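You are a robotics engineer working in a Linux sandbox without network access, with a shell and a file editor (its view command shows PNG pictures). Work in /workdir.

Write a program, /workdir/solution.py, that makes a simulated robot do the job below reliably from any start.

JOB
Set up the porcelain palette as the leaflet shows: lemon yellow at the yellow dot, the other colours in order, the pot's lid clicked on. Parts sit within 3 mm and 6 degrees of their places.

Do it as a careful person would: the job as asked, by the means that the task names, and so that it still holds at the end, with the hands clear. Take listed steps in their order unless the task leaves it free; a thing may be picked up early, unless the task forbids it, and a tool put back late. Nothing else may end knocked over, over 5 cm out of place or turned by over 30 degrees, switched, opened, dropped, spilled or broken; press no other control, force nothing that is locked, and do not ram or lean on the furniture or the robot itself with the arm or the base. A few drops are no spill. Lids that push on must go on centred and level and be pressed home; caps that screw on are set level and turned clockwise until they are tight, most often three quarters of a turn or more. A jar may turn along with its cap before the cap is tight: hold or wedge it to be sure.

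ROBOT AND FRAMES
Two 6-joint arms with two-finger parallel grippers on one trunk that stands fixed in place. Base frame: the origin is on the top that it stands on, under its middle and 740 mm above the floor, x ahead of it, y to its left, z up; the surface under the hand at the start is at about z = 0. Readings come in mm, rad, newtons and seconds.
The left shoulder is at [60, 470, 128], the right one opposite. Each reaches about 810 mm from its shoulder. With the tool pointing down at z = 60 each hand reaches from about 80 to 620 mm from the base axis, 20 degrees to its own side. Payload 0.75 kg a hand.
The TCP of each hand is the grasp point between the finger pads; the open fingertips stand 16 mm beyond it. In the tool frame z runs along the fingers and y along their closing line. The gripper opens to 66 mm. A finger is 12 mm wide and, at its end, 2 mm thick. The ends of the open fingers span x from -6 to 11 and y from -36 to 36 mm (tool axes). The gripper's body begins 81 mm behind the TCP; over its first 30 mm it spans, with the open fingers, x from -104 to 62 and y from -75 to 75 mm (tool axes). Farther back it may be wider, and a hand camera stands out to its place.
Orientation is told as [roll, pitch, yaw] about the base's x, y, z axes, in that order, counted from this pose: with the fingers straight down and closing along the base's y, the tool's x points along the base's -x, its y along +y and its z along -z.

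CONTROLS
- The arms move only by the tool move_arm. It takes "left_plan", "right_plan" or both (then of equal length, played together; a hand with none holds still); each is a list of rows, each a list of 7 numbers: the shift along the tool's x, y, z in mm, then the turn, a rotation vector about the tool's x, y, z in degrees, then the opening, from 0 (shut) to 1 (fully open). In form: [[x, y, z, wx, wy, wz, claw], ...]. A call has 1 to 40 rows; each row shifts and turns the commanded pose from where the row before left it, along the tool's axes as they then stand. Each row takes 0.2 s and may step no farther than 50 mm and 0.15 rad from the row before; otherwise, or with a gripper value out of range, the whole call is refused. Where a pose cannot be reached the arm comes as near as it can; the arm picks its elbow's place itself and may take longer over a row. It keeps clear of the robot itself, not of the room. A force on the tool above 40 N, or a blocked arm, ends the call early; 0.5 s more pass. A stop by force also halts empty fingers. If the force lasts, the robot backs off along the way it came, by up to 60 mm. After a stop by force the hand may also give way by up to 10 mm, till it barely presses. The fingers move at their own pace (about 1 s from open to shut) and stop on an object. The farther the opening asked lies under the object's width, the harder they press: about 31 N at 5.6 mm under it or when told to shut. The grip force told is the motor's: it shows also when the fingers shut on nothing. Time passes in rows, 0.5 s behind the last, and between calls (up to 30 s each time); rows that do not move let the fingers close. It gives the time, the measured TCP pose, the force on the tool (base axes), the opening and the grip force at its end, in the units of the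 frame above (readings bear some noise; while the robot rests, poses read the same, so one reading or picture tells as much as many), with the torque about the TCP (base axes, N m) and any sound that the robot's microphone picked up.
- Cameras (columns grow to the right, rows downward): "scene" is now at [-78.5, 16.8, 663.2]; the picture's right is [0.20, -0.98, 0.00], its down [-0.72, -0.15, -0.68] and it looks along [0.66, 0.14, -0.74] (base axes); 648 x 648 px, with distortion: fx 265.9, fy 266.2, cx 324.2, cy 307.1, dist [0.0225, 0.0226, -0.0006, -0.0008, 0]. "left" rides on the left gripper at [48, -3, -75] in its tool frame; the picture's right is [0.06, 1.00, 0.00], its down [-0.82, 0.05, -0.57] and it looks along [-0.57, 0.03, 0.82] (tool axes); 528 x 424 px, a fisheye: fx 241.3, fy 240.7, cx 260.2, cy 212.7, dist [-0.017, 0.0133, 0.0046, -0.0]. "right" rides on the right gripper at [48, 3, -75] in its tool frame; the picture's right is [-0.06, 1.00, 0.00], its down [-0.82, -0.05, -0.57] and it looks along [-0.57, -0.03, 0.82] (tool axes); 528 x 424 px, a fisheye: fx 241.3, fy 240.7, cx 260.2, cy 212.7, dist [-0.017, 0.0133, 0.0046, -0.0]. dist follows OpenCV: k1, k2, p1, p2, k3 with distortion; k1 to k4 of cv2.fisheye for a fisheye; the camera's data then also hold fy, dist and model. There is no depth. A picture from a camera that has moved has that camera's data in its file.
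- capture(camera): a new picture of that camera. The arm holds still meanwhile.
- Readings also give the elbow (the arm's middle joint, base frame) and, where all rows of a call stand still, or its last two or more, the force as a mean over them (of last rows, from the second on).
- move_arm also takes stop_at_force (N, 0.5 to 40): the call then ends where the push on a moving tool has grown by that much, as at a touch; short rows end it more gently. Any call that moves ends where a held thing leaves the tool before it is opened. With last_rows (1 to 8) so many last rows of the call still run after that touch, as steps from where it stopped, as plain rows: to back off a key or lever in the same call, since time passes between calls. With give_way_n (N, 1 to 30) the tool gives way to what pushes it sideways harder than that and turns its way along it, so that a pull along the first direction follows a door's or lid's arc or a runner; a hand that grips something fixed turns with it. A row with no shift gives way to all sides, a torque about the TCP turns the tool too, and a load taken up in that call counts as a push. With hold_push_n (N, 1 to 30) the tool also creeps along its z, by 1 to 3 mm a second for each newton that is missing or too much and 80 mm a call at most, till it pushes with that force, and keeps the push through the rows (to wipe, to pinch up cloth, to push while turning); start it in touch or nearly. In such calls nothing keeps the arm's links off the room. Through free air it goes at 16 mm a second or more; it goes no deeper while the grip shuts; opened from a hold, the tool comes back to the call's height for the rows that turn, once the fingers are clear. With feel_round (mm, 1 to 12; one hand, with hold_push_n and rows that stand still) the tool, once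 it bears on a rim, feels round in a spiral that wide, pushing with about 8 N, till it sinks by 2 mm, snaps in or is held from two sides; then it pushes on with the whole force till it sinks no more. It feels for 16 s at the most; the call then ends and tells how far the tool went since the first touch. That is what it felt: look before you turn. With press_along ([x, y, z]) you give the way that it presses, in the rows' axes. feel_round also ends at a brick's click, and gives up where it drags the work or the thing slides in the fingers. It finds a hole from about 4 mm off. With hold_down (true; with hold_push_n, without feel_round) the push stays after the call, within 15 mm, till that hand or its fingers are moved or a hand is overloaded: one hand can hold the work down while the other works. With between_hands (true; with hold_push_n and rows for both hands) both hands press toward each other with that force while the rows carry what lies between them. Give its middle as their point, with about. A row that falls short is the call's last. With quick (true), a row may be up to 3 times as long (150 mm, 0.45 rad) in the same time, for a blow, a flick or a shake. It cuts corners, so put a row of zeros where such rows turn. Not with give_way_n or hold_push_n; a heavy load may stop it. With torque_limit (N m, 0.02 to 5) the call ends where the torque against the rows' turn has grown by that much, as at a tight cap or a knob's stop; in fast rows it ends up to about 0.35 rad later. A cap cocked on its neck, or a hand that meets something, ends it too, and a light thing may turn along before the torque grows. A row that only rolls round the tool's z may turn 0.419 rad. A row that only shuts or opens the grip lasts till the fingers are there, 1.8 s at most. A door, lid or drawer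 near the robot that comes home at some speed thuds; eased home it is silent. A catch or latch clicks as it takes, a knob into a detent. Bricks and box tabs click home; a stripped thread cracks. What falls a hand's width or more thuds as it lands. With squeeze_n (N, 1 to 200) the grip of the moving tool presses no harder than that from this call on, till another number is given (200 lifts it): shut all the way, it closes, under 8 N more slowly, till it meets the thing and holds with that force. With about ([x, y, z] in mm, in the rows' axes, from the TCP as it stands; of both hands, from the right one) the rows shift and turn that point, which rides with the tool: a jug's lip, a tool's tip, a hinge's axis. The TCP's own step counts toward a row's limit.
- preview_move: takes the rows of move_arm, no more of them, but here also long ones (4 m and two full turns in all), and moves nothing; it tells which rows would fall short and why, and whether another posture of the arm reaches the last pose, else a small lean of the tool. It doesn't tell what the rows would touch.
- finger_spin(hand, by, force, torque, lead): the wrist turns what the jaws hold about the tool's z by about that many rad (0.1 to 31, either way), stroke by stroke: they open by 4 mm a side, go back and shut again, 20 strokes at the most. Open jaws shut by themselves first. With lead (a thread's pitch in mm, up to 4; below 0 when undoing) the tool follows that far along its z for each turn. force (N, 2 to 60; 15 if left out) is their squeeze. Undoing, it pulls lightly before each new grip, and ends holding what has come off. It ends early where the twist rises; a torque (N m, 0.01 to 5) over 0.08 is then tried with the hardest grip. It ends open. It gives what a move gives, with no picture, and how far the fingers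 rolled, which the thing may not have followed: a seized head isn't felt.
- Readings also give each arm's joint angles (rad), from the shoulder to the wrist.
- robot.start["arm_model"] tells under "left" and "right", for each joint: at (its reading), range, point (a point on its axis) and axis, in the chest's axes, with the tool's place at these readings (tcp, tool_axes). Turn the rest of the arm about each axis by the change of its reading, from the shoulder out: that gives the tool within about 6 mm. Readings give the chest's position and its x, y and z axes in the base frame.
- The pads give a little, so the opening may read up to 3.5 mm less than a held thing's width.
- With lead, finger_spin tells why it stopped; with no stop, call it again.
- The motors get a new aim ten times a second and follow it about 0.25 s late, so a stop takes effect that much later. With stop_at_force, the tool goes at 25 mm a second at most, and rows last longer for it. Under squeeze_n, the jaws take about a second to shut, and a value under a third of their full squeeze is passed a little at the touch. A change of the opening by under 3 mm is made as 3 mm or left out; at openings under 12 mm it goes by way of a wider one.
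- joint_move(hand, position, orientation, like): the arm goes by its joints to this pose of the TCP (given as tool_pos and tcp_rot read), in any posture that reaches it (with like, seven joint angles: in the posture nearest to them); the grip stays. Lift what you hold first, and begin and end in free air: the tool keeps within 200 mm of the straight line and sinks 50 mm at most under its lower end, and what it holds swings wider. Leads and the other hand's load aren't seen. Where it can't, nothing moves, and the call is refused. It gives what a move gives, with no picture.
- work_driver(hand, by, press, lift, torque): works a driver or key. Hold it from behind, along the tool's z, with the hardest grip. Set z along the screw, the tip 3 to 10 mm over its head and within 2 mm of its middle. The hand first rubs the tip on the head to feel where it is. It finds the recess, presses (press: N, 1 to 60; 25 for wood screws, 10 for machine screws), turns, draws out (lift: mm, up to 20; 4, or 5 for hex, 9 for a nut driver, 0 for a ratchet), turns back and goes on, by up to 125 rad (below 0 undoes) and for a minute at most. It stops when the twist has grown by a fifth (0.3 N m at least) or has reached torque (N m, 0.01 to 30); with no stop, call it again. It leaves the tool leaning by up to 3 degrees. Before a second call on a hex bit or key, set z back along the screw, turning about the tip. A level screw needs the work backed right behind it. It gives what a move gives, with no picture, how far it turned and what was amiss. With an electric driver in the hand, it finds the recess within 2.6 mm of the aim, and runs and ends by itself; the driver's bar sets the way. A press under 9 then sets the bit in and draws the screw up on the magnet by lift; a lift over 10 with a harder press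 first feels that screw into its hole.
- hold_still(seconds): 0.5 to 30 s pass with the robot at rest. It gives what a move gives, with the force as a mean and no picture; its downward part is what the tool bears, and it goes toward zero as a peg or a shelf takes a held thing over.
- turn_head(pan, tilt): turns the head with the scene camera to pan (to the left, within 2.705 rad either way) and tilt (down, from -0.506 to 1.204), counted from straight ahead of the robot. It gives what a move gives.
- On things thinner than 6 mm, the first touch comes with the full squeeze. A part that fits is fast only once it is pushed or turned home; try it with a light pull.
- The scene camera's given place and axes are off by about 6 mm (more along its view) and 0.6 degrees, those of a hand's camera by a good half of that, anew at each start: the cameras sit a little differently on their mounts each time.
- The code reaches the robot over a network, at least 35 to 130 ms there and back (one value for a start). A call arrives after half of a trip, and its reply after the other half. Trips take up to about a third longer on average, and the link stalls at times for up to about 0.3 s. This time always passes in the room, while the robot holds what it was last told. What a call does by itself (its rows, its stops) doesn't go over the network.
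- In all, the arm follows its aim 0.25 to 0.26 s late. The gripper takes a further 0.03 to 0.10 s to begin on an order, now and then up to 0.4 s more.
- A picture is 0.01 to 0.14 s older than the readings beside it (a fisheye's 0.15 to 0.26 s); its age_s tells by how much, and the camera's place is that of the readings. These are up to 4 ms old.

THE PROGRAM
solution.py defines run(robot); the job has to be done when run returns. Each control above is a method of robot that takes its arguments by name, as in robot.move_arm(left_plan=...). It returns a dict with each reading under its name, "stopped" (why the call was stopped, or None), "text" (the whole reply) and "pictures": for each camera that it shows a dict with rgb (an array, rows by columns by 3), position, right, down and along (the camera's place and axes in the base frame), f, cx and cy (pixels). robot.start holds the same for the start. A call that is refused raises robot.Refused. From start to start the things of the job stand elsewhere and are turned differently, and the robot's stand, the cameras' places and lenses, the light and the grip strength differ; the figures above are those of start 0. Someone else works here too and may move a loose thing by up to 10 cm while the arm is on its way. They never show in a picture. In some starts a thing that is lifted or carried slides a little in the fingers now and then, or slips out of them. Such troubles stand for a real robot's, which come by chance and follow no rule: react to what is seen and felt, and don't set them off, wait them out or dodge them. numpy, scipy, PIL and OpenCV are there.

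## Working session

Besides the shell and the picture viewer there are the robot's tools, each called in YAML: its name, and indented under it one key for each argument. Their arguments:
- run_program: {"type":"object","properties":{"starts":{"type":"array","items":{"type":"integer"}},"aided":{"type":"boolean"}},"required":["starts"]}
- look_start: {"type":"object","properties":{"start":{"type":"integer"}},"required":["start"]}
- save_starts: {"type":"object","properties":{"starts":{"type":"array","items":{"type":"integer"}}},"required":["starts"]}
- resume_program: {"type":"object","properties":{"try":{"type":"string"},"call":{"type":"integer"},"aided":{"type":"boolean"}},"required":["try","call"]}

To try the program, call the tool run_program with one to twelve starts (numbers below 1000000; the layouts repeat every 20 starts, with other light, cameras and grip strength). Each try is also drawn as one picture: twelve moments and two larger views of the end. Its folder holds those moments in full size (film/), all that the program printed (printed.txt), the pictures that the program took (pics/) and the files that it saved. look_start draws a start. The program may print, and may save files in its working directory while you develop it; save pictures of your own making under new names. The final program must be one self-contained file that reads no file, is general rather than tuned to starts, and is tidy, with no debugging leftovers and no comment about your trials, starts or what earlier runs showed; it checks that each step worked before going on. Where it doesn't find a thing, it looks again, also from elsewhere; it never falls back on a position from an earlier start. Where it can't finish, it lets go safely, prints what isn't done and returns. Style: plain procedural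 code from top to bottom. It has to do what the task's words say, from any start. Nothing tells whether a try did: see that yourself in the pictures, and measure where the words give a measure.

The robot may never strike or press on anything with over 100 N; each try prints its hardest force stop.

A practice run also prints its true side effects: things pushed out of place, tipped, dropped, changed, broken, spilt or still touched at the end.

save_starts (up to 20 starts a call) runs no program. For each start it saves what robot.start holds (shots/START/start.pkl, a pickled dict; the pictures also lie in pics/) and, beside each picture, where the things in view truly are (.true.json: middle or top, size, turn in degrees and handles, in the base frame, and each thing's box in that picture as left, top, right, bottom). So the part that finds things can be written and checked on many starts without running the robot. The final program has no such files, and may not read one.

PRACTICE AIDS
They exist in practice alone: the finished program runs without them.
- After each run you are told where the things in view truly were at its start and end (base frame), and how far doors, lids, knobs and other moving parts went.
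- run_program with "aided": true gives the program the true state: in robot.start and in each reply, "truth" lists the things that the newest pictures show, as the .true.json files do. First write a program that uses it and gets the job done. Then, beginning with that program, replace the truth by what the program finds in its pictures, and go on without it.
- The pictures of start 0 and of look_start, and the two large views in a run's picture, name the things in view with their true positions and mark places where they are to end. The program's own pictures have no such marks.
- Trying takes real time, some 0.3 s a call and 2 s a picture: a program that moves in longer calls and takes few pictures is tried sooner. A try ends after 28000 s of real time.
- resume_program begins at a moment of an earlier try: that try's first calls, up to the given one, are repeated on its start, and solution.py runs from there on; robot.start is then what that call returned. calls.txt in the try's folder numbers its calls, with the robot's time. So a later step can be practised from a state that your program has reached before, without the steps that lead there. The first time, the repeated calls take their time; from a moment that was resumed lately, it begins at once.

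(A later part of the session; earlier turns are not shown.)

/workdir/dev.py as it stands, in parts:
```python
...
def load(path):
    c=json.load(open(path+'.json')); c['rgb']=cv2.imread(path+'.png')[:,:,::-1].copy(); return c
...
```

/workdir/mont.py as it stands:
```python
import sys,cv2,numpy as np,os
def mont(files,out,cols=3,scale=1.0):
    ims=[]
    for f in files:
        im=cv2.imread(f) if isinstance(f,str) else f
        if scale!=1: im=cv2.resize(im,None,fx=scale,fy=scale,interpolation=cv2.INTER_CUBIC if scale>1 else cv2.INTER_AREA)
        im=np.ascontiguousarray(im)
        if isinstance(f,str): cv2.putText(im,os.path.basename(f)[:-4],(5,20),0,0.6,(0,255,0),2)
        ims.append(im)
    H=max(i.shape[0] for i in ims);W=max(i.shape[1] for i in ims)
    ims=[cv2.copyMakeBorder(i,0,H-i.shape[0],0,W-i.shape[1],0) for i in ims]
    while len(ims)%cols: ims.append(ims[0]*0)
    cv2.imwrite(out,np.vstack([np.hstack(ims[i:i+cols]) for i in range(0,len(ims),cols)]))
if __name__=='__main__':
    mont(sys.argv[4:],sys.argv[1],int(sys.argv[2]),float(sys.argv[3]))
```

run_program:
  starts: [0]
  aided: true

```text
start 0: the program ran to its end; ended at 302 s after 146 calls; force stops 0; side effects: none; picture: runs/008_start0/film.png
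truly, at the start (base frame, mm): porcelain palette middle [329.0, 70.0, 7.0], turned -90.0 degrees; lemon yellow paint well middle [308.0, 392.0, 14.0], turned -95.0 degrees; ochre paint well middle [242.0, -307.0, 14.0], turned -90.0 degrees; orange paint well middle [220.0, 473.0, 14.0], turned -85.0 degrees; scarlet paint well middle [330.0, -307.0, 14.0], turned 85.0 degrees; rose paint well middle [221.0, 309.0, 14.0], turned -90.0 degrees; violet paint well middle [242.0, -143.0, 14.0], turned -85.0 degrees; ultramarine paint well middle [330.0, -143.0, 14.0], turned 85.0 degrees; turquoise paint well middle [309.0, 310.0, 14.0], turned 90.0 degrees; sap green paint well middle [220.0, 391.0, 14.0], turned 95.0 degrees; burnt sienna paint well middle [242.0, -225.0, 14.0], turned 85.0 degrees; slate grey paint well middle [308.0, 474.0, 14.0], turned 90.0 degrees; lamp black paint well middle [330.0, -225.0, 14.0], turned -85.0 degrees; small mixing cup middle [396.0, 474.0, 14.0], turned -90.0 degrees; small mixing cup middle [397.0, 310.0, 14.0], turned -90.0 degrees; small mixing cup middle [418.0, -143.0, 14.0], turned -90.0 degrees
truly, at the end (base frame, mm): porcelain palette middle [329.0, 70.0, 7.0], turned -90.0 degrees; lemon yellow paint well middle [254.0, 70.0, 18.0], turned 90.0 degrees; ochre paint well middle [242.0, -307.0, 14.0], turned -90.0 degrees; orange paint well middle [220.0, 474.0, 14.0], turned -85.0 degrees; scarlet paint well middle [330.0, -307.0, 14.0], turned 85.0 degrees; rose paint well middle [367.0, 135.0, 18.0], turned -30.0 degrees; violet paint well middle [242.0, -143.0, 14.0], turned -85.0 degrees; ultramarine paint well middle [330.0, -143.0, 14.0], turned 85.0 degrees; turquoise paint well middle [309.0, 310.0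, 14.0], turned 90.0 degrees; sap green paint well middle [220.0, 392.0, 14.0], turned 95.0 degrees; burnt sienna paint well middle [242.0, -225.0, 14.0], turned 85.0 degrees; slate grey paint well middle [292.0, 5.0, 18.0], turned 150.0 degrees; lamp black paint well middle [330.0, -225.0, 14.0], turned -85.0 degrees; small mixing cup middle [396.0, 474.0, 14.0], turned -90.0 degrees; small mixing cup middle [397.0, 310.0, 14.0], turned -90.0 degrees; small mixing cup middle [418.0, -143.0, 14.0], turned -90.0 degrees
  -31.  -153.6   39.9]
   settle [-1.3 -0.5  4. ] [ 0.1 -0.3  0.1] [   5.9   80.9   88.7  -35.7 -168.    45.7]
well [309.7 474.5   6.1] [-0.3 -0.4 57. ] 91.37654380151875 73 85
   settle [-3.6 -2.1  1.8] [ 0.3 -0.2  0.4] [   2.1   91.2   84.3  -40.1 -178.    49.5]
   settle [-0.2  0.4  0. ] [ 0.  -0.1  0.1] [   4.3   91.8   83.8  -41.4 -178.2   53.5]
well [309.2 475.1   5.8] [ 0.3 -1.9 57. ] 91.1879917170198 73 85
at [-1.1 -2.1  5.9]
width 49.0 30.6
held [ 2.5 -0.3 -1.8  1.9 -0.3 -0.7] 41 66 49.0
   settle [  4.3  -3.3 -22.4] [-1.1 -2.  -0.7] [  -2.6   70.9   59.6  -12.1 -146.2   28.9]
   settle [  4.   -5.7 -11.7] [ 0.1 -1.1 -0.2] [  -3.6   51.5   62.8   -4.9 -116.6   23.7]
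   settle [ 1.  -0.5 -3.7] [-0.3  0.3 -0.3] [  -2.8   41.6   70.5   -4.4 -119.9   20.4]
held [ 2.7  0.9 -4.4  1.5 -0.2  0.1] 40 67
pal [325.5  66.3  -3.9] [-0.3  1.1 57. ] 1.6242245921789382 349 489 off [-0.4 -3.3 31.6 -1.5 -1.  -0.5]
   settle [-0.7  1.5 -0.3] [ 0.1 -0.2  0.1] [  -3.    48.9   56.4   -3.7 -109.9   21.2]
   settle [-0.4  0.2  4.1] [-0.  -0.3 -0. ] [  -4.6   56.2   54.6   -0.8 -111.8   18.8]
   settle [ 1.  -0.  -0.5] [ 0.   0.1 -0.1] [  -2.9   54.1   57.2   -1.9 -112.7   19. ]
   settle [ 0.3  0.7 -1.1] [-0.1  0.2  0.2] [  -2.1   52.3   57.5   -2.  -114.3   22.1]
held [ 2.2  0.8 -4.8  0.3  0.6  0.4] 51 67
pal [325.6  67.   -3.4] [-0.4  0.9 57. ] 1.6461689410505636 278 412 off [-0.7 -0.2  9.2 -1.1  0.6  0.1]
   settle [-0.3 -0.6 -0.7] [-0.1  0.1 -0.5] [  -3.1   48.7   62.1   -1.5 -117.7   14.2]
   settle [-0.1  0.3 -2. ] [-0.2  0.2  0.2] [  -3.6   45.    63.3   -0.1 -119.1   16.3]
   settle [ 1.  -1.6  1.3] [ 0.3 -0.3  0.1] [  -2.8   44.9   67.2   -1.8 -116.9   18.9]
   settle [ 0.7  0.9 -1.1] [-0.1 -0.2 -0.1] [  -2.1   46.6   61.     0.3 -111.1   17.9]
held [ 1.4 -0.1 -6.1  0.1  1.1  0.5] 54 69
pal [325.5  67.   -3.5] [-0.4  1.  57. ] 1.6971155279934775 277 405 off [-1.2 -1.9  8.6 -0.3  0.6  0.1]
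down 3 [0.2 1.6 9.8 0.4 0.2 0.1] [1.5, -2.5, 0.2] 49.0
down -3 [ 1.4 -0.   2.6  0.3  0.2  0.1] [-0.7, 2.5, 0.1] 49.0
down -6 [ 0.5  0.4  1.6  0.6  0.4 -0.3] [3.9, -5.8, 3.8] 49.0
   settle [-3.4 -2.3 -9.2] [ 1.   1.3 -0. ] [ -0.7 -14.2  -4.6   1.6  -4.5  -1.2]
   settle [-0.5  0.  -1.1] [0.  0.3 0. ] [ -0.2 -16.3  -4.4  -0.8  -5.9   0.3]
   settle [ 0.2 -0.3  0.1] [ 0.2  0.2 -0.2] [ -0.9 -14.5  -5.9   1.1  -2.1   1.7]
   settle [-0.3 -0.6 -1. ] [-0.1  0.3  0.2] [ -1.2 -15.4  -5.2   6.4  -1.3  -3.9]
   settle [0.6 0.5 1.3] [ 0.3 -0.1 -0.3] [ -1.9 -12.8  -5.7   3.7   0.8  -0.2]
```

```bash
cd /workdir; cat runs/008_start0/printed.txt | tr -s ' ' | cut -c1-170 | head -130
```

```text
right mount [ 46.2 0.2 -71.8] 68 68
left mount [ 43.2 -3.6 -68.7] 59 68
lemon yellow
 settle [-3. 1.2 -3.9] [-1. -0.2 -0.1] [ 0.7 -7.4 -4.9 0.4 -1.7 -0.7]
 settle [-1.2 0.4 -0.4] [-0.1 -0.1 0. ] [ 0.4 -5.5 -8.1 1.1 -1.3 -1. ]
well [309.9 387.6 4.9] [-1.8 3. 56.9] -93.60461182962734 81 85
 settle [ 0.2 -0.2 0. ] [ 0. 0.1 -0.1] [ 0.4 -5.8 -7.6 0.1 -1.2 -1.2]
well [309.8 388.2 5. ] [-2.9 3.3 56.8] -93.71421080236111 78 85
at [ 3.3 -1.4 3.5]
width 49.3 30.9
held [ 0.1 -0.7 -1.1 0.5 -2.2 -1.1] 65 65 49.3
 settle [ 0.2 0.2 -5.2] [0.3 0.7 0.1] [ 0.8 -17.7 -3.5 0.2 -4.5 1. ]
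 settle [-1.4 1.5 -1.4] [0.3 0.3 0.1] [ 0.8 -17.6 -7.7 -2.8 -5.7 3.2]
 settle [ 1.1 -0.6 -0.8] [-0.3 -0. 0.1] [ 0.4 -19.7 -6.8 1.4 -2.4 1.9]
held [ 0. -0.4 -1.4 1.1 -2.1 -1.2] 39 66
pal [328. 67.5 -1.5] [-0.4 0.6 57. ] 1.7477716004673853 332 389 off [ 3.6 -2.3 36. 0.7 -0.5 -1.8]
 settle [ 1.2 -0.9 1.5] [-0.2 -0.3 0.1] [ 1. -18.5 -4.5 3. -1.4 2.6]
 settle [-0.4 0.6 -0.7] [ 0.2 0.1 -0.2] [ 1.5 -19.3 -5.2 1.3 -2.6 1.7]
 settle [ 0.3 -0.4 0.1] [ 0. -0.2 0.1] [ 2.2 -19.3 -4.9 0.2 -1. 4.7]
held [-0.4 -0.4 -2. 1.2 -2. -1.2] 49 66
pal [327.7 68. -1.2] [-0.5 0.7 57. ] 1.800775865320829 272 338 off [-1.5 -0.8 10.3 0.2 0.1 -0.2]
 settle [-0.2 -0.4 -0. ] [-0.2 0. 0.1] [ 0.5 -19.6 -4.5 3.1 -0.5 2.8]
held [-0.6 -0.4 -2.3 0.8 -1.7 -1.2] 47 66
pal [327.7 68. -0.9] [-0.5 0.7 57. ] 1.7372498306273907 281 344 off [-0.8 0.1 10.4 -0.5 0.2 0. ]
down 3 [ 0.7 -0. 5.2 -0. 0. 0.1] [0.6, -0.1, 0.4] 49.3
down -3 [ 1.1 0.1 2.6 -0.1 -0.1 -0.6] [-0.4, 1.6, 8.1] 49.3
down -6 [ 1.1 -0.6 1.8 0. 0.2 -0.8] [0.4, 0.0, 12.0] 49.3
orange
 settle [ 0.5 -0.8 1.7] [-0.6 -0.1 -0.2] [ -2.5 -11.3 -4.4 2.2 -0.8 -2.6]
well [221.8 474.5 5.5] [-0.9 -1.1 57. ] -83.31295684766745 75 85
 settle [ 3.4 -1.3 8.9] [-0.9 -0.5 0.4] [ -2.5 7.4 11.7 -4.4 -22.7 7.2]
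 settle [ 3.4 -1.2 8.6] [-0.9 -0.5 0.4] [ -1.9 25.4 27.3 -10.9 -43.4 17.5]
well [221.7 474.4 5.2] [-1.5 -2.1 56.9] -83.20892579570992 77 85
at [ 3.5 -0.7 33.7]
width 0.0 24.2
held [-2.7 -1.6 1.4 -0.4 0.5 -4.4] 11 43 0.0
 settle [ 0.6 3. 27.5] [-0.2 -0.1 0.2] [ 1.9 57.4 58. -9.8 -75.4 23.8]
 settle [-5. 7.5 8.4] [-1.6 -0. 0.3] [ 1.9 75.6 55.4 -9.1 -107.4 27.6]
 settle [-1.8 2.9 1.8] [-0.7 0. 0.2] [ 2.4 80.1 53.9 -9.4 -120.1 30.7]
 settle [-0.9 1.1 -1.8] [-0.5 0. -0.1] [ 2.3 77.6 52.3 -9.8 -122.6 29.1]
held [-4.3 -2.1 -0.5 -0.7 0.1 -7.3] 11 45
pal [330.2 65.5 -0.2] [-0.7 1. 57. ] 1.8386217838830592 233 287 off [ 2.1 4.5 33.3 1.4 -0.3 -4.6]
 settle [-1.3 2. 2.7] [ 0.1 -0.1 0.1] [ 1.7 87.4 45.3 -7.8 -123.8 29. ]
 settle [-1.3 -0.1 0.5] [-0.1 -0. -0. ] [ -0.4 89.1 44.1 -7.7 -125.1 26.8]
 settle [ 0. 0. -1.3] [-0.2 -0. -0.2] [ -0.2 86. 45. -7.8 -125.2 23.7]
held [-5.9 -3. -1.4 -0.9 0.4 -7.7] 16 47
pal [329.8 66.2 0.1] [-0.9 0.9 57. ] 1.780128718525577 169 217 off [-1.5 -2. 8.5 -0. 0.5 -0.1]
 settle [-0.9 -0.9 0. ] [0.1 0.1 0.2] [ -1.9 86. 45. -9.7 -124.2 25.7]
 settle [-0.2 -0.2 0.4] [-0.1 0.1 -0.1] [ -1.5 85.6 46.9 -11.8 -127.1 25.8]
held [-8.9 -3.9 -3.9 -0. 2.6 -6.8] 19 52
pal [330. 66. 0.] [-0.7 1.2 57. ] 1.788777732470203 178 220 off [-3.3 -1.4 9.1 0.9 2. 1.1]
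down 3 [-0.4 0.8 1.4 0.1 0.1 -0.1] [0.4, -1.3, -5.2] 0.0
down -3 [-0.2 0.3 -0.6 -0.3 0.1 -0.1] [1.4, -1.1, 0.5] 0.0
down -6 [-0.8 1.1 -2.9 -0.3 0.2 -0.1] [-1.0, 1.2, 1.4] 0.0
rose
 settle [ 5. -0.7 14.6] [-0.2 -0.4 0.2] [ 11. 102.4 77.1 -14.5 -159.1 42.2]
 settle [-0.1 2.1 4.4] [ 0.1 0.3 -0.1] [ 14.4 111.6 82.6 -12.6 -177.8 43.2]
well [220.4 306.4 5.5] [-0.5 0.1 57. ] -88.43760409100584 73 85
 settle [-3.9 3.5 2.1] [ 0.2 -0. 0.1] [ 15.1 129.1 73.1 -15.6 -187.1 47.7]
 settle [-0.5 -0.7 -0. ] [-0.1 -0. 0.1] [ 11.7 129.5 72.5 -14.8 -185.8 45. ]
well [220.1 306.9 4.2] [-1.9 -1.3 57. ] -88.0259837403578 75 85
at [-2.4 1.2 5.7]
width 49.0 31.1
held [-0.6 -0.3 -3.6 1.6 3.1 1.1] 62 66 49.0
 settle [ -1.2 -6.4 -27.2] [-0.2 0.2 -0.5] [ 1.5 97.5 60. -12.5 -153.8 27.1]
 settle [ 1.5 -3.7 -16.2] [-0.1 0.2 0. ] [ -1.3 69.1 59.1 -12.2 -128.1 24.5]
 settle [ 0.9 -1.5 -3.4] [ 0.1 0.2 -0.1] [ -1.3 60.2 63.8 -14.1 -125.9 23.8]
 settle [ 1.9 -0.6 0.8] [ 0.1 -0.2 0.1] [ 0.6 58.2 69.2 -14.8 -126.8 27. ]
held [-0.1 0. -5.6 0.1 4.5 0.5] 38 67
pal [330.1 64.3 -1.1] [-0.5 0.5 57. ] 1.8297780951747202 276 337 off [ 1.9 4.8 35.3 -1.3 2. -2.6]
 settle [-3.3 0.5 2.1] [ 0.1 -0.1 0.5] [ -2.8 67.9 59.7 -15.9 -125.1 30.6]
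 settle [ 0.3 -0.1 2. ] [ 0.1 -0.3 -0.2] [ -2.8 72.4 58.1 -15.1 -123.3 28. ]
 settle [-1.5 1.8 -3.6] [-0.1 0.6 0.1] [ -2.2 69. 53.6 -16.3 -123.7 29.8]
 settle [ 0.6 -0.1 -0.9] [-0. 0. 0.1] [ -1.6 66.8 54.7 -16.1 -122.8 31.1]
held [ 0. 0.1 -5.8 0.6 4.2 0.5] 58 67
pal [329.3 65.1 -0.6] [-0.6 0.7 57. ] 1.6689622927990073 211 257 off [ 1.7 -0. 9.6 0.7 -0.3 0.1]
 settle [-0.5 0.3 -1.4] [ 0. 0.2 -0. ] [ -1.5 65.3 53.1 -17.1 -121.9 31.2]
 settle [-0.1 -0.4 1.1] [ 0.1 -0.1 -0.1] [ -1.6 67.3 53. -18.1 -121.6 29.6]
held [ 0.1 0.2 -5.8 0.8 4.1 0.6] 56 67
pal [329.5 65. -0.7] [-0.5 0.7 57. ] 1.7566807652163885 219 269 off [ 0.3 -0.5 12.2 0.1 -0.1 0.2]
down 3 [ 1.6 -0.9 8.2 -0.3 -0.7 -0.2] [0.0, -1.2, -0.5] 49.0
down -3 [-0.5 -0.2 1.3 -0.2 -0.4 0.3] [-6.1, 7.1, -1.3] 49.0
down -6 [-0.2 -0.1 0.8 -0.3 -0.5 0.4] [-2.9, 2.8, 3.6] 49.0
slate grey
 settle [ 4.8 -0.9 11.7] [ 0.2 -0.8 -0.2] [ 4.3 71.9 85. -31. -153.6 39.9]
 settle [-1.3 -0.5 4. ] [ 0.1 -0.3 0.1] [ 5.9 80.9 88.7 -35.7 -168. 45.7]
well [309.7 474.5 6.1] [-0.3 -0.4 57. ] 91.37654380151875 73 85
 settle [-3.6 -2.1 1.8] [ 0.3 -0.2 0.4] [ 2.1 91.2 84.3 -40.1 -178. 49.5]
 settle [-0.2 0.4 0. ] [ 0. -0.1 0.1] [ 4.3 91.8 83.8 -41.4 -178.2 53.5]
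well [309.2 475.1 5.8] [ 0.3 -1.9 57. ] 91.1879917170198 73 85
at [-1.1 -2.1 5.9]
width 49.0 30.6
held [ 2.5 -0.3 -1.8 1.9 -0.3 -0.7] 41 66 49.0
 settle [ 4.3 -3.3 -22.4] [-1.1 -2. -0.7] [ -2.6 70.9 59.6 -12.1 -146.2 28.9]
 settle [ 4. -5.7 -11.7] [ 0.1 -1.1 -0.2] [ -3.6 51.5 62.8 -4.9 -116.6 23.7]
 settle [ 1. -0.5 -3.7] [-0.3 0.3 -0.3] [ -2.8 41.6 70.5 -4.4 -119.9 20.4]
held [ 2.7 0.9 -4.4 1.5 -0.2 0.1] 40 67
pal [325.5 66.3 -3.9] [-0.3 1.1 57. ] 1.6242245921789382 349 489 off [-0.4 -3.3 31.6 -1.5 -1. -0.5]
 settle [-0.7 1.5 -0.3] [ 0.1 -0.2 0.1] [ -3. 48.9 56.4 -3.7 -109.9 21.2]
 settle [-0.4 0.2 4.1] [-0. -0.3 -0. ] [ -4.6 56.2 54.6 -0.8 -111.8 18.8]
 settle [ 1. -0. -0.5] [ 0. 0.1 -0.1] [ -2.9 54.1 57.2 -1.9 -112.7 19. ]
 settle [ 0.3 0.7 -1.1] [-0.1 0.2 0.2] [ -2.1 52.3 57.5 -2. -114.3 22.1]
held [ 2.2 0.8 -4.8 0.3 0.6 0.4] 51 67
pal [325.6 67. -3.4] [-0.4 0.9 57. ] 1.6461689410505636 278 412 off [-0.7 -0.2 9.2 -1.1 0.6 0.1]
 settle [-0.3 -0.6 -0.7] [-0.1 0.1 -0.5] [ -3.1 48.7 62.1 -1.5 -117.7 14.2]
 settle [-0.1 0.3 -2. ] [-0.2 0.2 0.2] [ -3.6 45. 63.3 -0.1 -119.1 16.3]
 settle [ 1. -1.6 1.3] [ 0.3 -0.3 0.1] [ -2.8 44.9 67.2 -1.8 -116.9 18.9]
 settle [ 0.7 0.9 -1.1] [-0.1 -0.2 -0.1] [ -2.1 46.6 61. 0.3 -111.1 17.9]
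held [ 1.4 -0.1 -6.1 0.1 1.1 0.5] 54 69
pal [325.5 67. -3.5] [-0.4 1. 57. ] 1.6971155279934775 277 405 off [-1.2 -1.9 8.6 -0.3 0.6 0.1]
down 3 [0.2 1.6 9.8 0.4 0.2 0.1] [1.5, -2.5, 0.2] 49.0
down -3 [ 1.4 -0. 2.6 0.3 0.2 0.1] [-0.7, 2.5, 0.1] 49.0
down -6 [ 0.5 0.4 1.6 0.6 0.4 -0.3] [3.9, -5.8, 3.8] 49.0
 settle [-3.4 -2.3 -9.2] [ 1. 1.3 -0. ] [ -0.7 -14.2 -4.6 1.6 -4.5 -1.2]
 settle [-0.5 0. -1.1] [0. 0.3 0. ] [ -0.2 -16.3 -4.4 -0.8 -5.9 0.3]
 settle [ 0.2 -0.3 0.1] [ 0.2 0.2 -0.2] [ -0.9 -14.5 -5.9 1.1 -2.1 1.7]
 settle [-0.3 -0.6 -1. ] [-0.1 0.3 0.2] [ -1.2 -15.4 -5.2 6.4 -1.3 -3.9]
 settle [0.6 0.5 1.3] [ 0.3 -0.1 -0.3] [ -1.9 -12.8 -5.7 3.7 0.8 -0.2]
```

```bash
cd /workdir; python3 - <<'E'
from dev import *
L=pickle.load(open('runs/008_start0/log.pkl','rb'))
print([(i,l[0]) for i,l in enumerate(L)])
mont([L[i][5][:330,:,::-1] for i in (2,5,6,25,29,35,42,43,44)],'v/a.png',3)
E
```

```text
[(0, 'pick'), (1, 'pick'), (2, 'lift'), (3, 'hover'), (4, 'hover'), (5, 'hover'), (6, 'down'), (7, 'open'), (8, 'after'), (9, 'after'), (10, 'pick'), (11, 'pick'), (12, 'lift'), (13, 'hover'), (14, 'hover'), (15, 'hover'), (16, 'down'), (17, 'open'), (18, 'after'), (19, 'after'), (20, 'pick'), (21, 'pick'), (22, 'lift'), (23, 'hover'), (24, 'hover'), (25, 'hover'), (26, 'down'), (27, 'open'), (28, 'after'), (29, 'after'), (30, 'pick'), (31, 'pick'), (32, 'lift'), (33, 'hover'), (34, 'hover'), (35, 'hover'), (36, 'down'), (37, 'open'), (38, 'after'), (39, 'after'), (40, 'pot'), (41, 'lid'), (42, 'lid'), (43, 'lid'), (44, 'lid')]
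```

View /workdir/v/a.png

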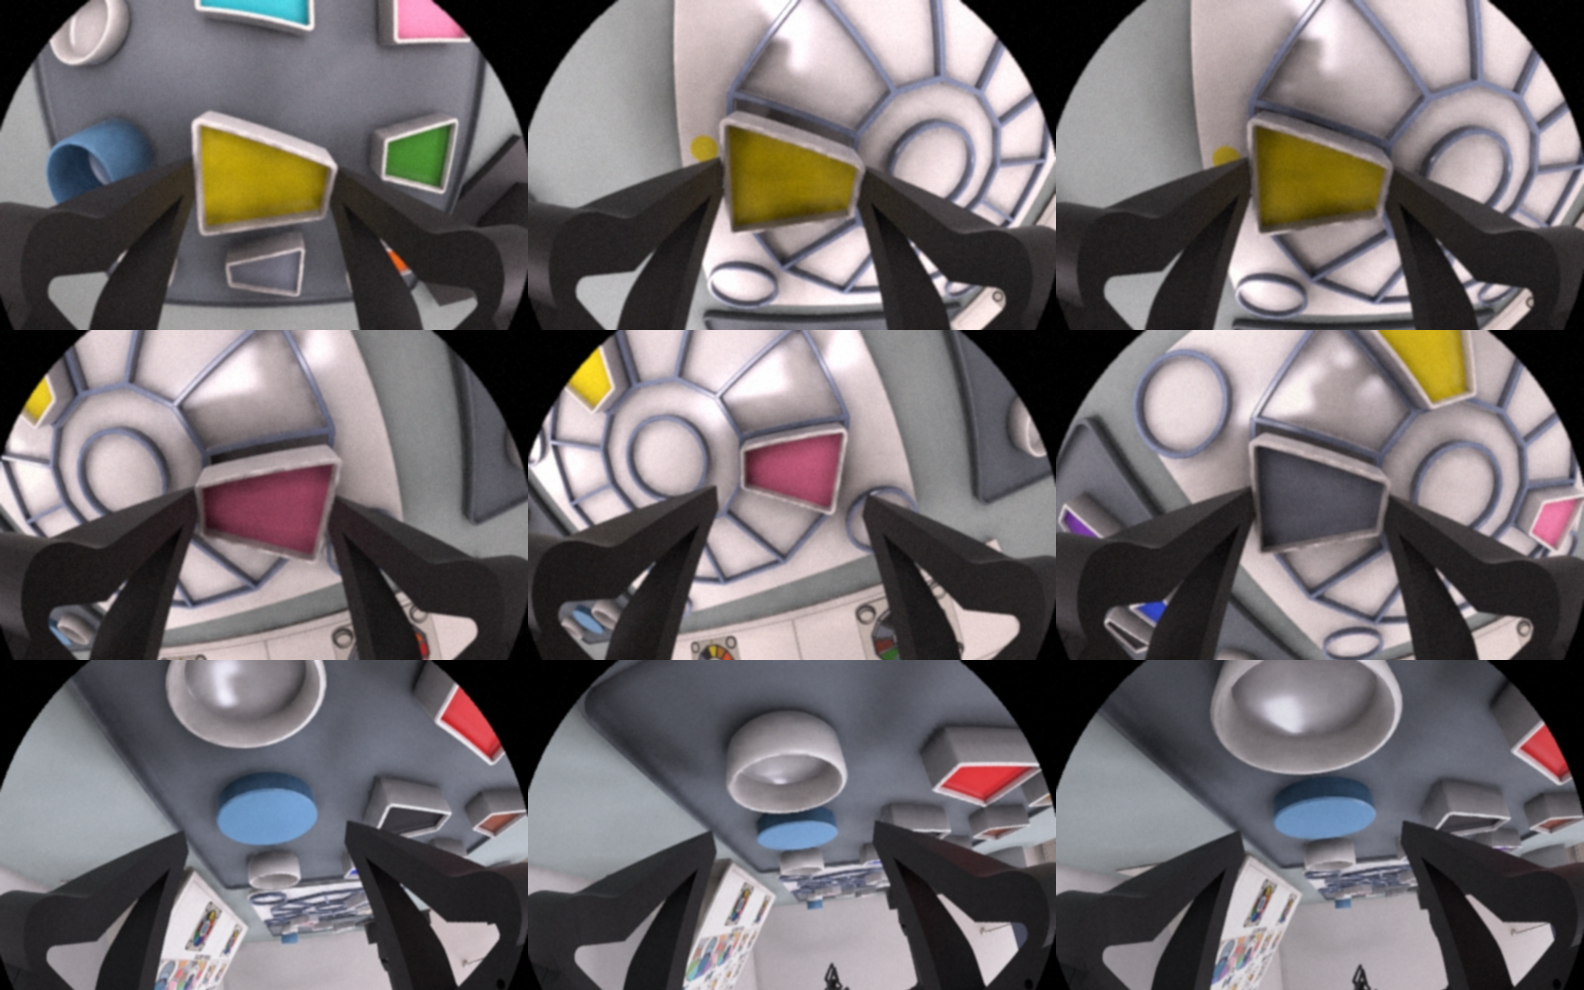

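```bash
cd /workdir && ls && cat p0_geom.py p1_vis.py
```

```text
build.sh
cal.py
dev.py
exp.py
exp2.py
fingers.pkl
mont.py
p0_geom.py
p1_vis.py
p2_models.py
p3_motion.py
pics
plot.py
runs
sheet.py
shots
solution.py
start0
t1.py
t2.py
t3.py
t4.py
t5.py
t6.py
t7.py
t8.py
v
import cv2
import numpy as np
from scipy.ndimage import map_coordinates
from scipy.optimize import linear_sum_assignment
from scipy.spatial.transform import Rotation

inv = np.linalg.inv
norm = np.linalg.norm
DOWN = np.diag([-1.0, 1.0, -1.0, 1.0])


def frame(rotation, position):
    pose = np.eye(4)
    pose[:3, :3], pose[:3, 3] = rotation, position
    return pose


def shift(x=0.0, y=0.0, z=0.0):
    return frame(np.eye(3), (x, y, z))


def twist(step):
    """Pose from a shift (mm) and a rotation vector (degrees)."""
    return frame(cv2.Rodrigues(np.radians(np.array(step[3:], float)))[0], step[:3])


def untwist(pose):
    return np.r_[pose[:3, 3], Rotation.from_matrix(pose[:3, :3]).as_rotvec(degrees=True)]


def flat(x, y, z, yaw):
    return twist([x, y, z, 0, 0, yaw])


def yaw_of(pose):
    return np.degrees(np.arctan2(pose[1, 0] - pose[0, 1], pose[0, 0] + pose[1, 1]))


def tilt_of(pose):
    return np.degrees(np.arccos(np.clip(pose[2, 2], -1, 1)))


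def wrap(angle, period=360.0):
    return (angle + period / 2) % period - period / 2


def unit(angle):
    return np.array([np.cos(np.radians(angle)), np.sin(np.radians(angle))])


def carry(pose, points):
    return points @ pose[:3, :3].T + pose[:3, 3]


# ---------------------------------------------------------------- pictures and edge fitting

def make_view(picture):
    """A picture with its lens, its nominal pose and the channels that edges are sought in."""
    rgb = cv2.GaussianBlur(np.asarray(picture["rgb"], np.float32), (0, 0), 0.7)
    axes = np.array([picture["right"], picture["down"], picture["along"]], float).T
    rows, columns = np.indices(rgb.shape[:2])
    free = (columns > 3) & (columns < rgb.shape[1] - 4) & (rows > 3) & (rows < rgb.shape[0] - 4)
    if picture["model"] == "fisheye":
        free &= np.hypot(columns - picture["cx"], rows - picture["cy"]) < 1.05 * picture["f"]
    view = {key: picture[key] for key in ("f", "fy", "cx", "cy", "dist", "model")}
    view.update(rgb=rgb, free=free, pose=frame(Rotation.from_matrix(axes).as_matrix(), picture["position"]))
    return view


def project(view, points):
    """Pixels of points that are given in the camera's frame."""
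    x, y, z = points[..., 0], points[..., 1], points[..., 2]
    k = view["dist"]
    if view["model"] == "fisheye":
        radius = np.hypot(x, y) + 1e-9
        angle = np.arctan2(radius, z)
        square = angle * angle
        scale = angle * (1 + square * (k[0] + square * (k[1] + square * (k[2] + square * k[3])))) / radius
        u, v = x * scale, y * scale
    else:
        x, y = x / np.maximum(z, 1e-3), y / np.maximum(z, 1e-3)
        square = x * x + y * y
        scale = 1 + square * (k[0] + square * (k[1] + square * k[4]))
        u = x * scale + 2 * k[2] * x * y + k[3] * (square + 2 * x * x)
        v = y * scale + 2 * k[3] * x * y + k[2] * (square + 2 * y * y)
    return np.stack([view["f"] * u + view["cx"], view["fy"] * v + view["cy"]], -1)


def pixels_at(image, pixels):
    """Bilinear samples of an image at an (n, m, 2) array of pixels."""
    pixels = np.clip(pixels, -1e4, 1e4).astype(np.float32)
    return cv2.remap(image, pixels, None, cv2.INTER_LINEAR, borderMode=cv2.BORDER_REPLICATE)


def is_free(free, pixels):
    columns = np.clip(np.rint(pixels[..., 0]), 0, free.shape[1] - 1).astype(int)
    rows = np.clip(np.rint(pixels[..., 1]), 0, free.shape[0] - 1).astype(int)
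    return free[rows, columns]


def line_edge(start, end, count, trim=0.0):
    """Edge samples (point, tangent); seen from above, the channel is higher to the right of the tangent."""
    start, end = np.array(start, float), np.array(end, float)
    length = norm(end - start)
    tangent = (end - start) / length
    points = start + np.linspace(trim, length - trim, count)[:, None] * tangent
    return np.hstack([points, np.tile(tangent, (count, 1))])


def ring_edge(centre, radius, z, count, outward):
    """Edge samples on a level circle; outward is +1 where the channel is higher outside."""
    cos, sin = unit((np.arange(count) + 0.5) * 360 / count)
    return np.c_[centre[0] + radius * cos, centre[1] + radius * sin, np.full(count, float(z)),
                 -sin * outward, cos * outward, np.zeros(count)]


def facing(edges, eye):
    """Which level edges have the eye on their higher side."""
    return (eye[0] - edges[:, 0]) * edges[:, 4] - (eye[1] - edges[:, 1]) * edges[:, 3] > 0


def edge_pixels(view, pose, edges):
    """Pixels of edge samples and the unit normals toward their higher side."""
    pixels = project(view, carry(pose, edges[:, :3]))
    tangent = project(view, carry(pose, edges[:, :3] + 0.1 * edges[:, 3:6])) - pixels
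    tangent /= norm(tangent, axis=1)[:, None] + 1e-12
    return pixels, np.c_[-tangent[:, 1], tangent[:, 0]]


def seek_edges(channel, pixels, normals, reach, least):
    """Offset along each normal to the best rising edge within reach, and whether there is one."""
    steps = np.arange(-reach - 1, reach + 1.01, 0.5)
    line = pixels[:, None] + normals[:, None] * steps[None, :, None]
    across = np.c_[-normals[:, 1], normals[:, 0]][:, None]
    profile = sum(pixels_at(channel, line + across * side) for side in (-1.5, 0, 1.5)) / 3
    slope = profile[:, 2:] - profile[:, :-2]
    before, peak, after, steps = slope[:, :-2], slope[:, 1:-1], slope[:, 2:], steps[2:-2]
    merit = peak * (peak >= before) * (peak >= after) * (peak > least) / (1 + (steps / reach) ** 2)
    at = np.arange(len(pixels)), merit.argmax(1)
    bend = np.minimum(before[at] - 2 * peak[at] + after[at], -1e-6)
    return steps[at[1]] + np.clip(0.25 * (before[at] - after[at]) / bend, -0.5, 0.5), merit[at] > 0


def fit_edges(view, channel, model, pose, spread, reaches, free=None, least=2.0):
    """Refine a model's pose in the camera's frame; spread (mm, degrees) says how far the guess may be off.

    Gives the pose, the number of samples that lie on an edge and the number of samples in view.
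    """
    free = view["free"] if free is None else free
    guess, swell = pose, 0.0
    stiffness = 1 / np.r_[spread, 0.3] ** 2
    nudges = [twist(0.01 * row) for row in np.eye(6)]
    for reach in reaches:
        edges = model(inv(pose)[:3, 3])
        pixels, normals = edge_pixels(view, pose, edges)
        shown = is_free(free, pixels)
        if shown.sum() < 8:
            return guess, 0, 1
        edges, pixels, normals = edges[shown], pixels[shown], normals[shown]
        offsets, found = seek_edges(channel, pixels, normals, reach, least)
        target = pixels + normals * offsets[:, None]
        slopes = [((project(view, carry(pose @ nudge, edges[:, :3])) - pixels) * normals).sum(1) / 0.01
                  for nudge in nudges]
        jacobian = np.c_[np.array(slopes).T, np.ones(len(edges))]
        for scale in (reach / 2, reach / 4, reach / 5):
            miss = ((target - project(view, carry(pose, edges[:, :3]))) * normals).sum(1) - swell
            weight = found / (1 + (miss / scale) ** 2) / max(1.0, reach / 3) ** 2
            pull = jacobian.T @ (weight * miss) - stiffness * np.r_[untwist(inv(guess) @ pose), swell]
            step = np.linalg.solve(jacobian.T @ (jacobian * weight[:, None]) + np.diag(stiffness), pull)
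            pose, swell = pose @ twist(step[:6]), swell + step[6]
    return pose, int((found & (abs(miss) < 0.9)).sum()), len(edges)


def best_guesses(view, channel, edges, poses, blur, count, free=None):
    """The poses at which a model's edges best agree with the blurred picture."""
    free = view["free"] if free is None else free
    soft = cv2.GaussianBlur(channel, (0, 0), blur)
    slope = np.dstack([cv2.Sobel(soft, -1, 1, 0), cv2.Sobel(soft, -1, 0, 1)])
    size = norm(slope, axis=2, keepdims=True)
    slope *= free[..., None] / (size + np.percentile(size, 75) + 1e-3)
    poses = np.array(poses)
    ends = [project(view, np.einsum("kij,nj->kni", poses[:, :3, :3], points) + poses[:, None, :3, 3])
            for points in (edges[:, :3], edges[:, :3] + 0.1 * edges[:, 3:6])]
    tangent = ends[1] - ends[0]
    tangent /= norm(tangent, axis=2, keepdims=True) + 1e-12
    seen = pixels_at(slope.astype(np.float32), ends[0])
    merit = (seen[..., 1] * tangent[..., 0] - seen[..., 0] * tangent[..., 1]).sum(1)
    return list(poses[np.argsort(-merit)[:count]])
```

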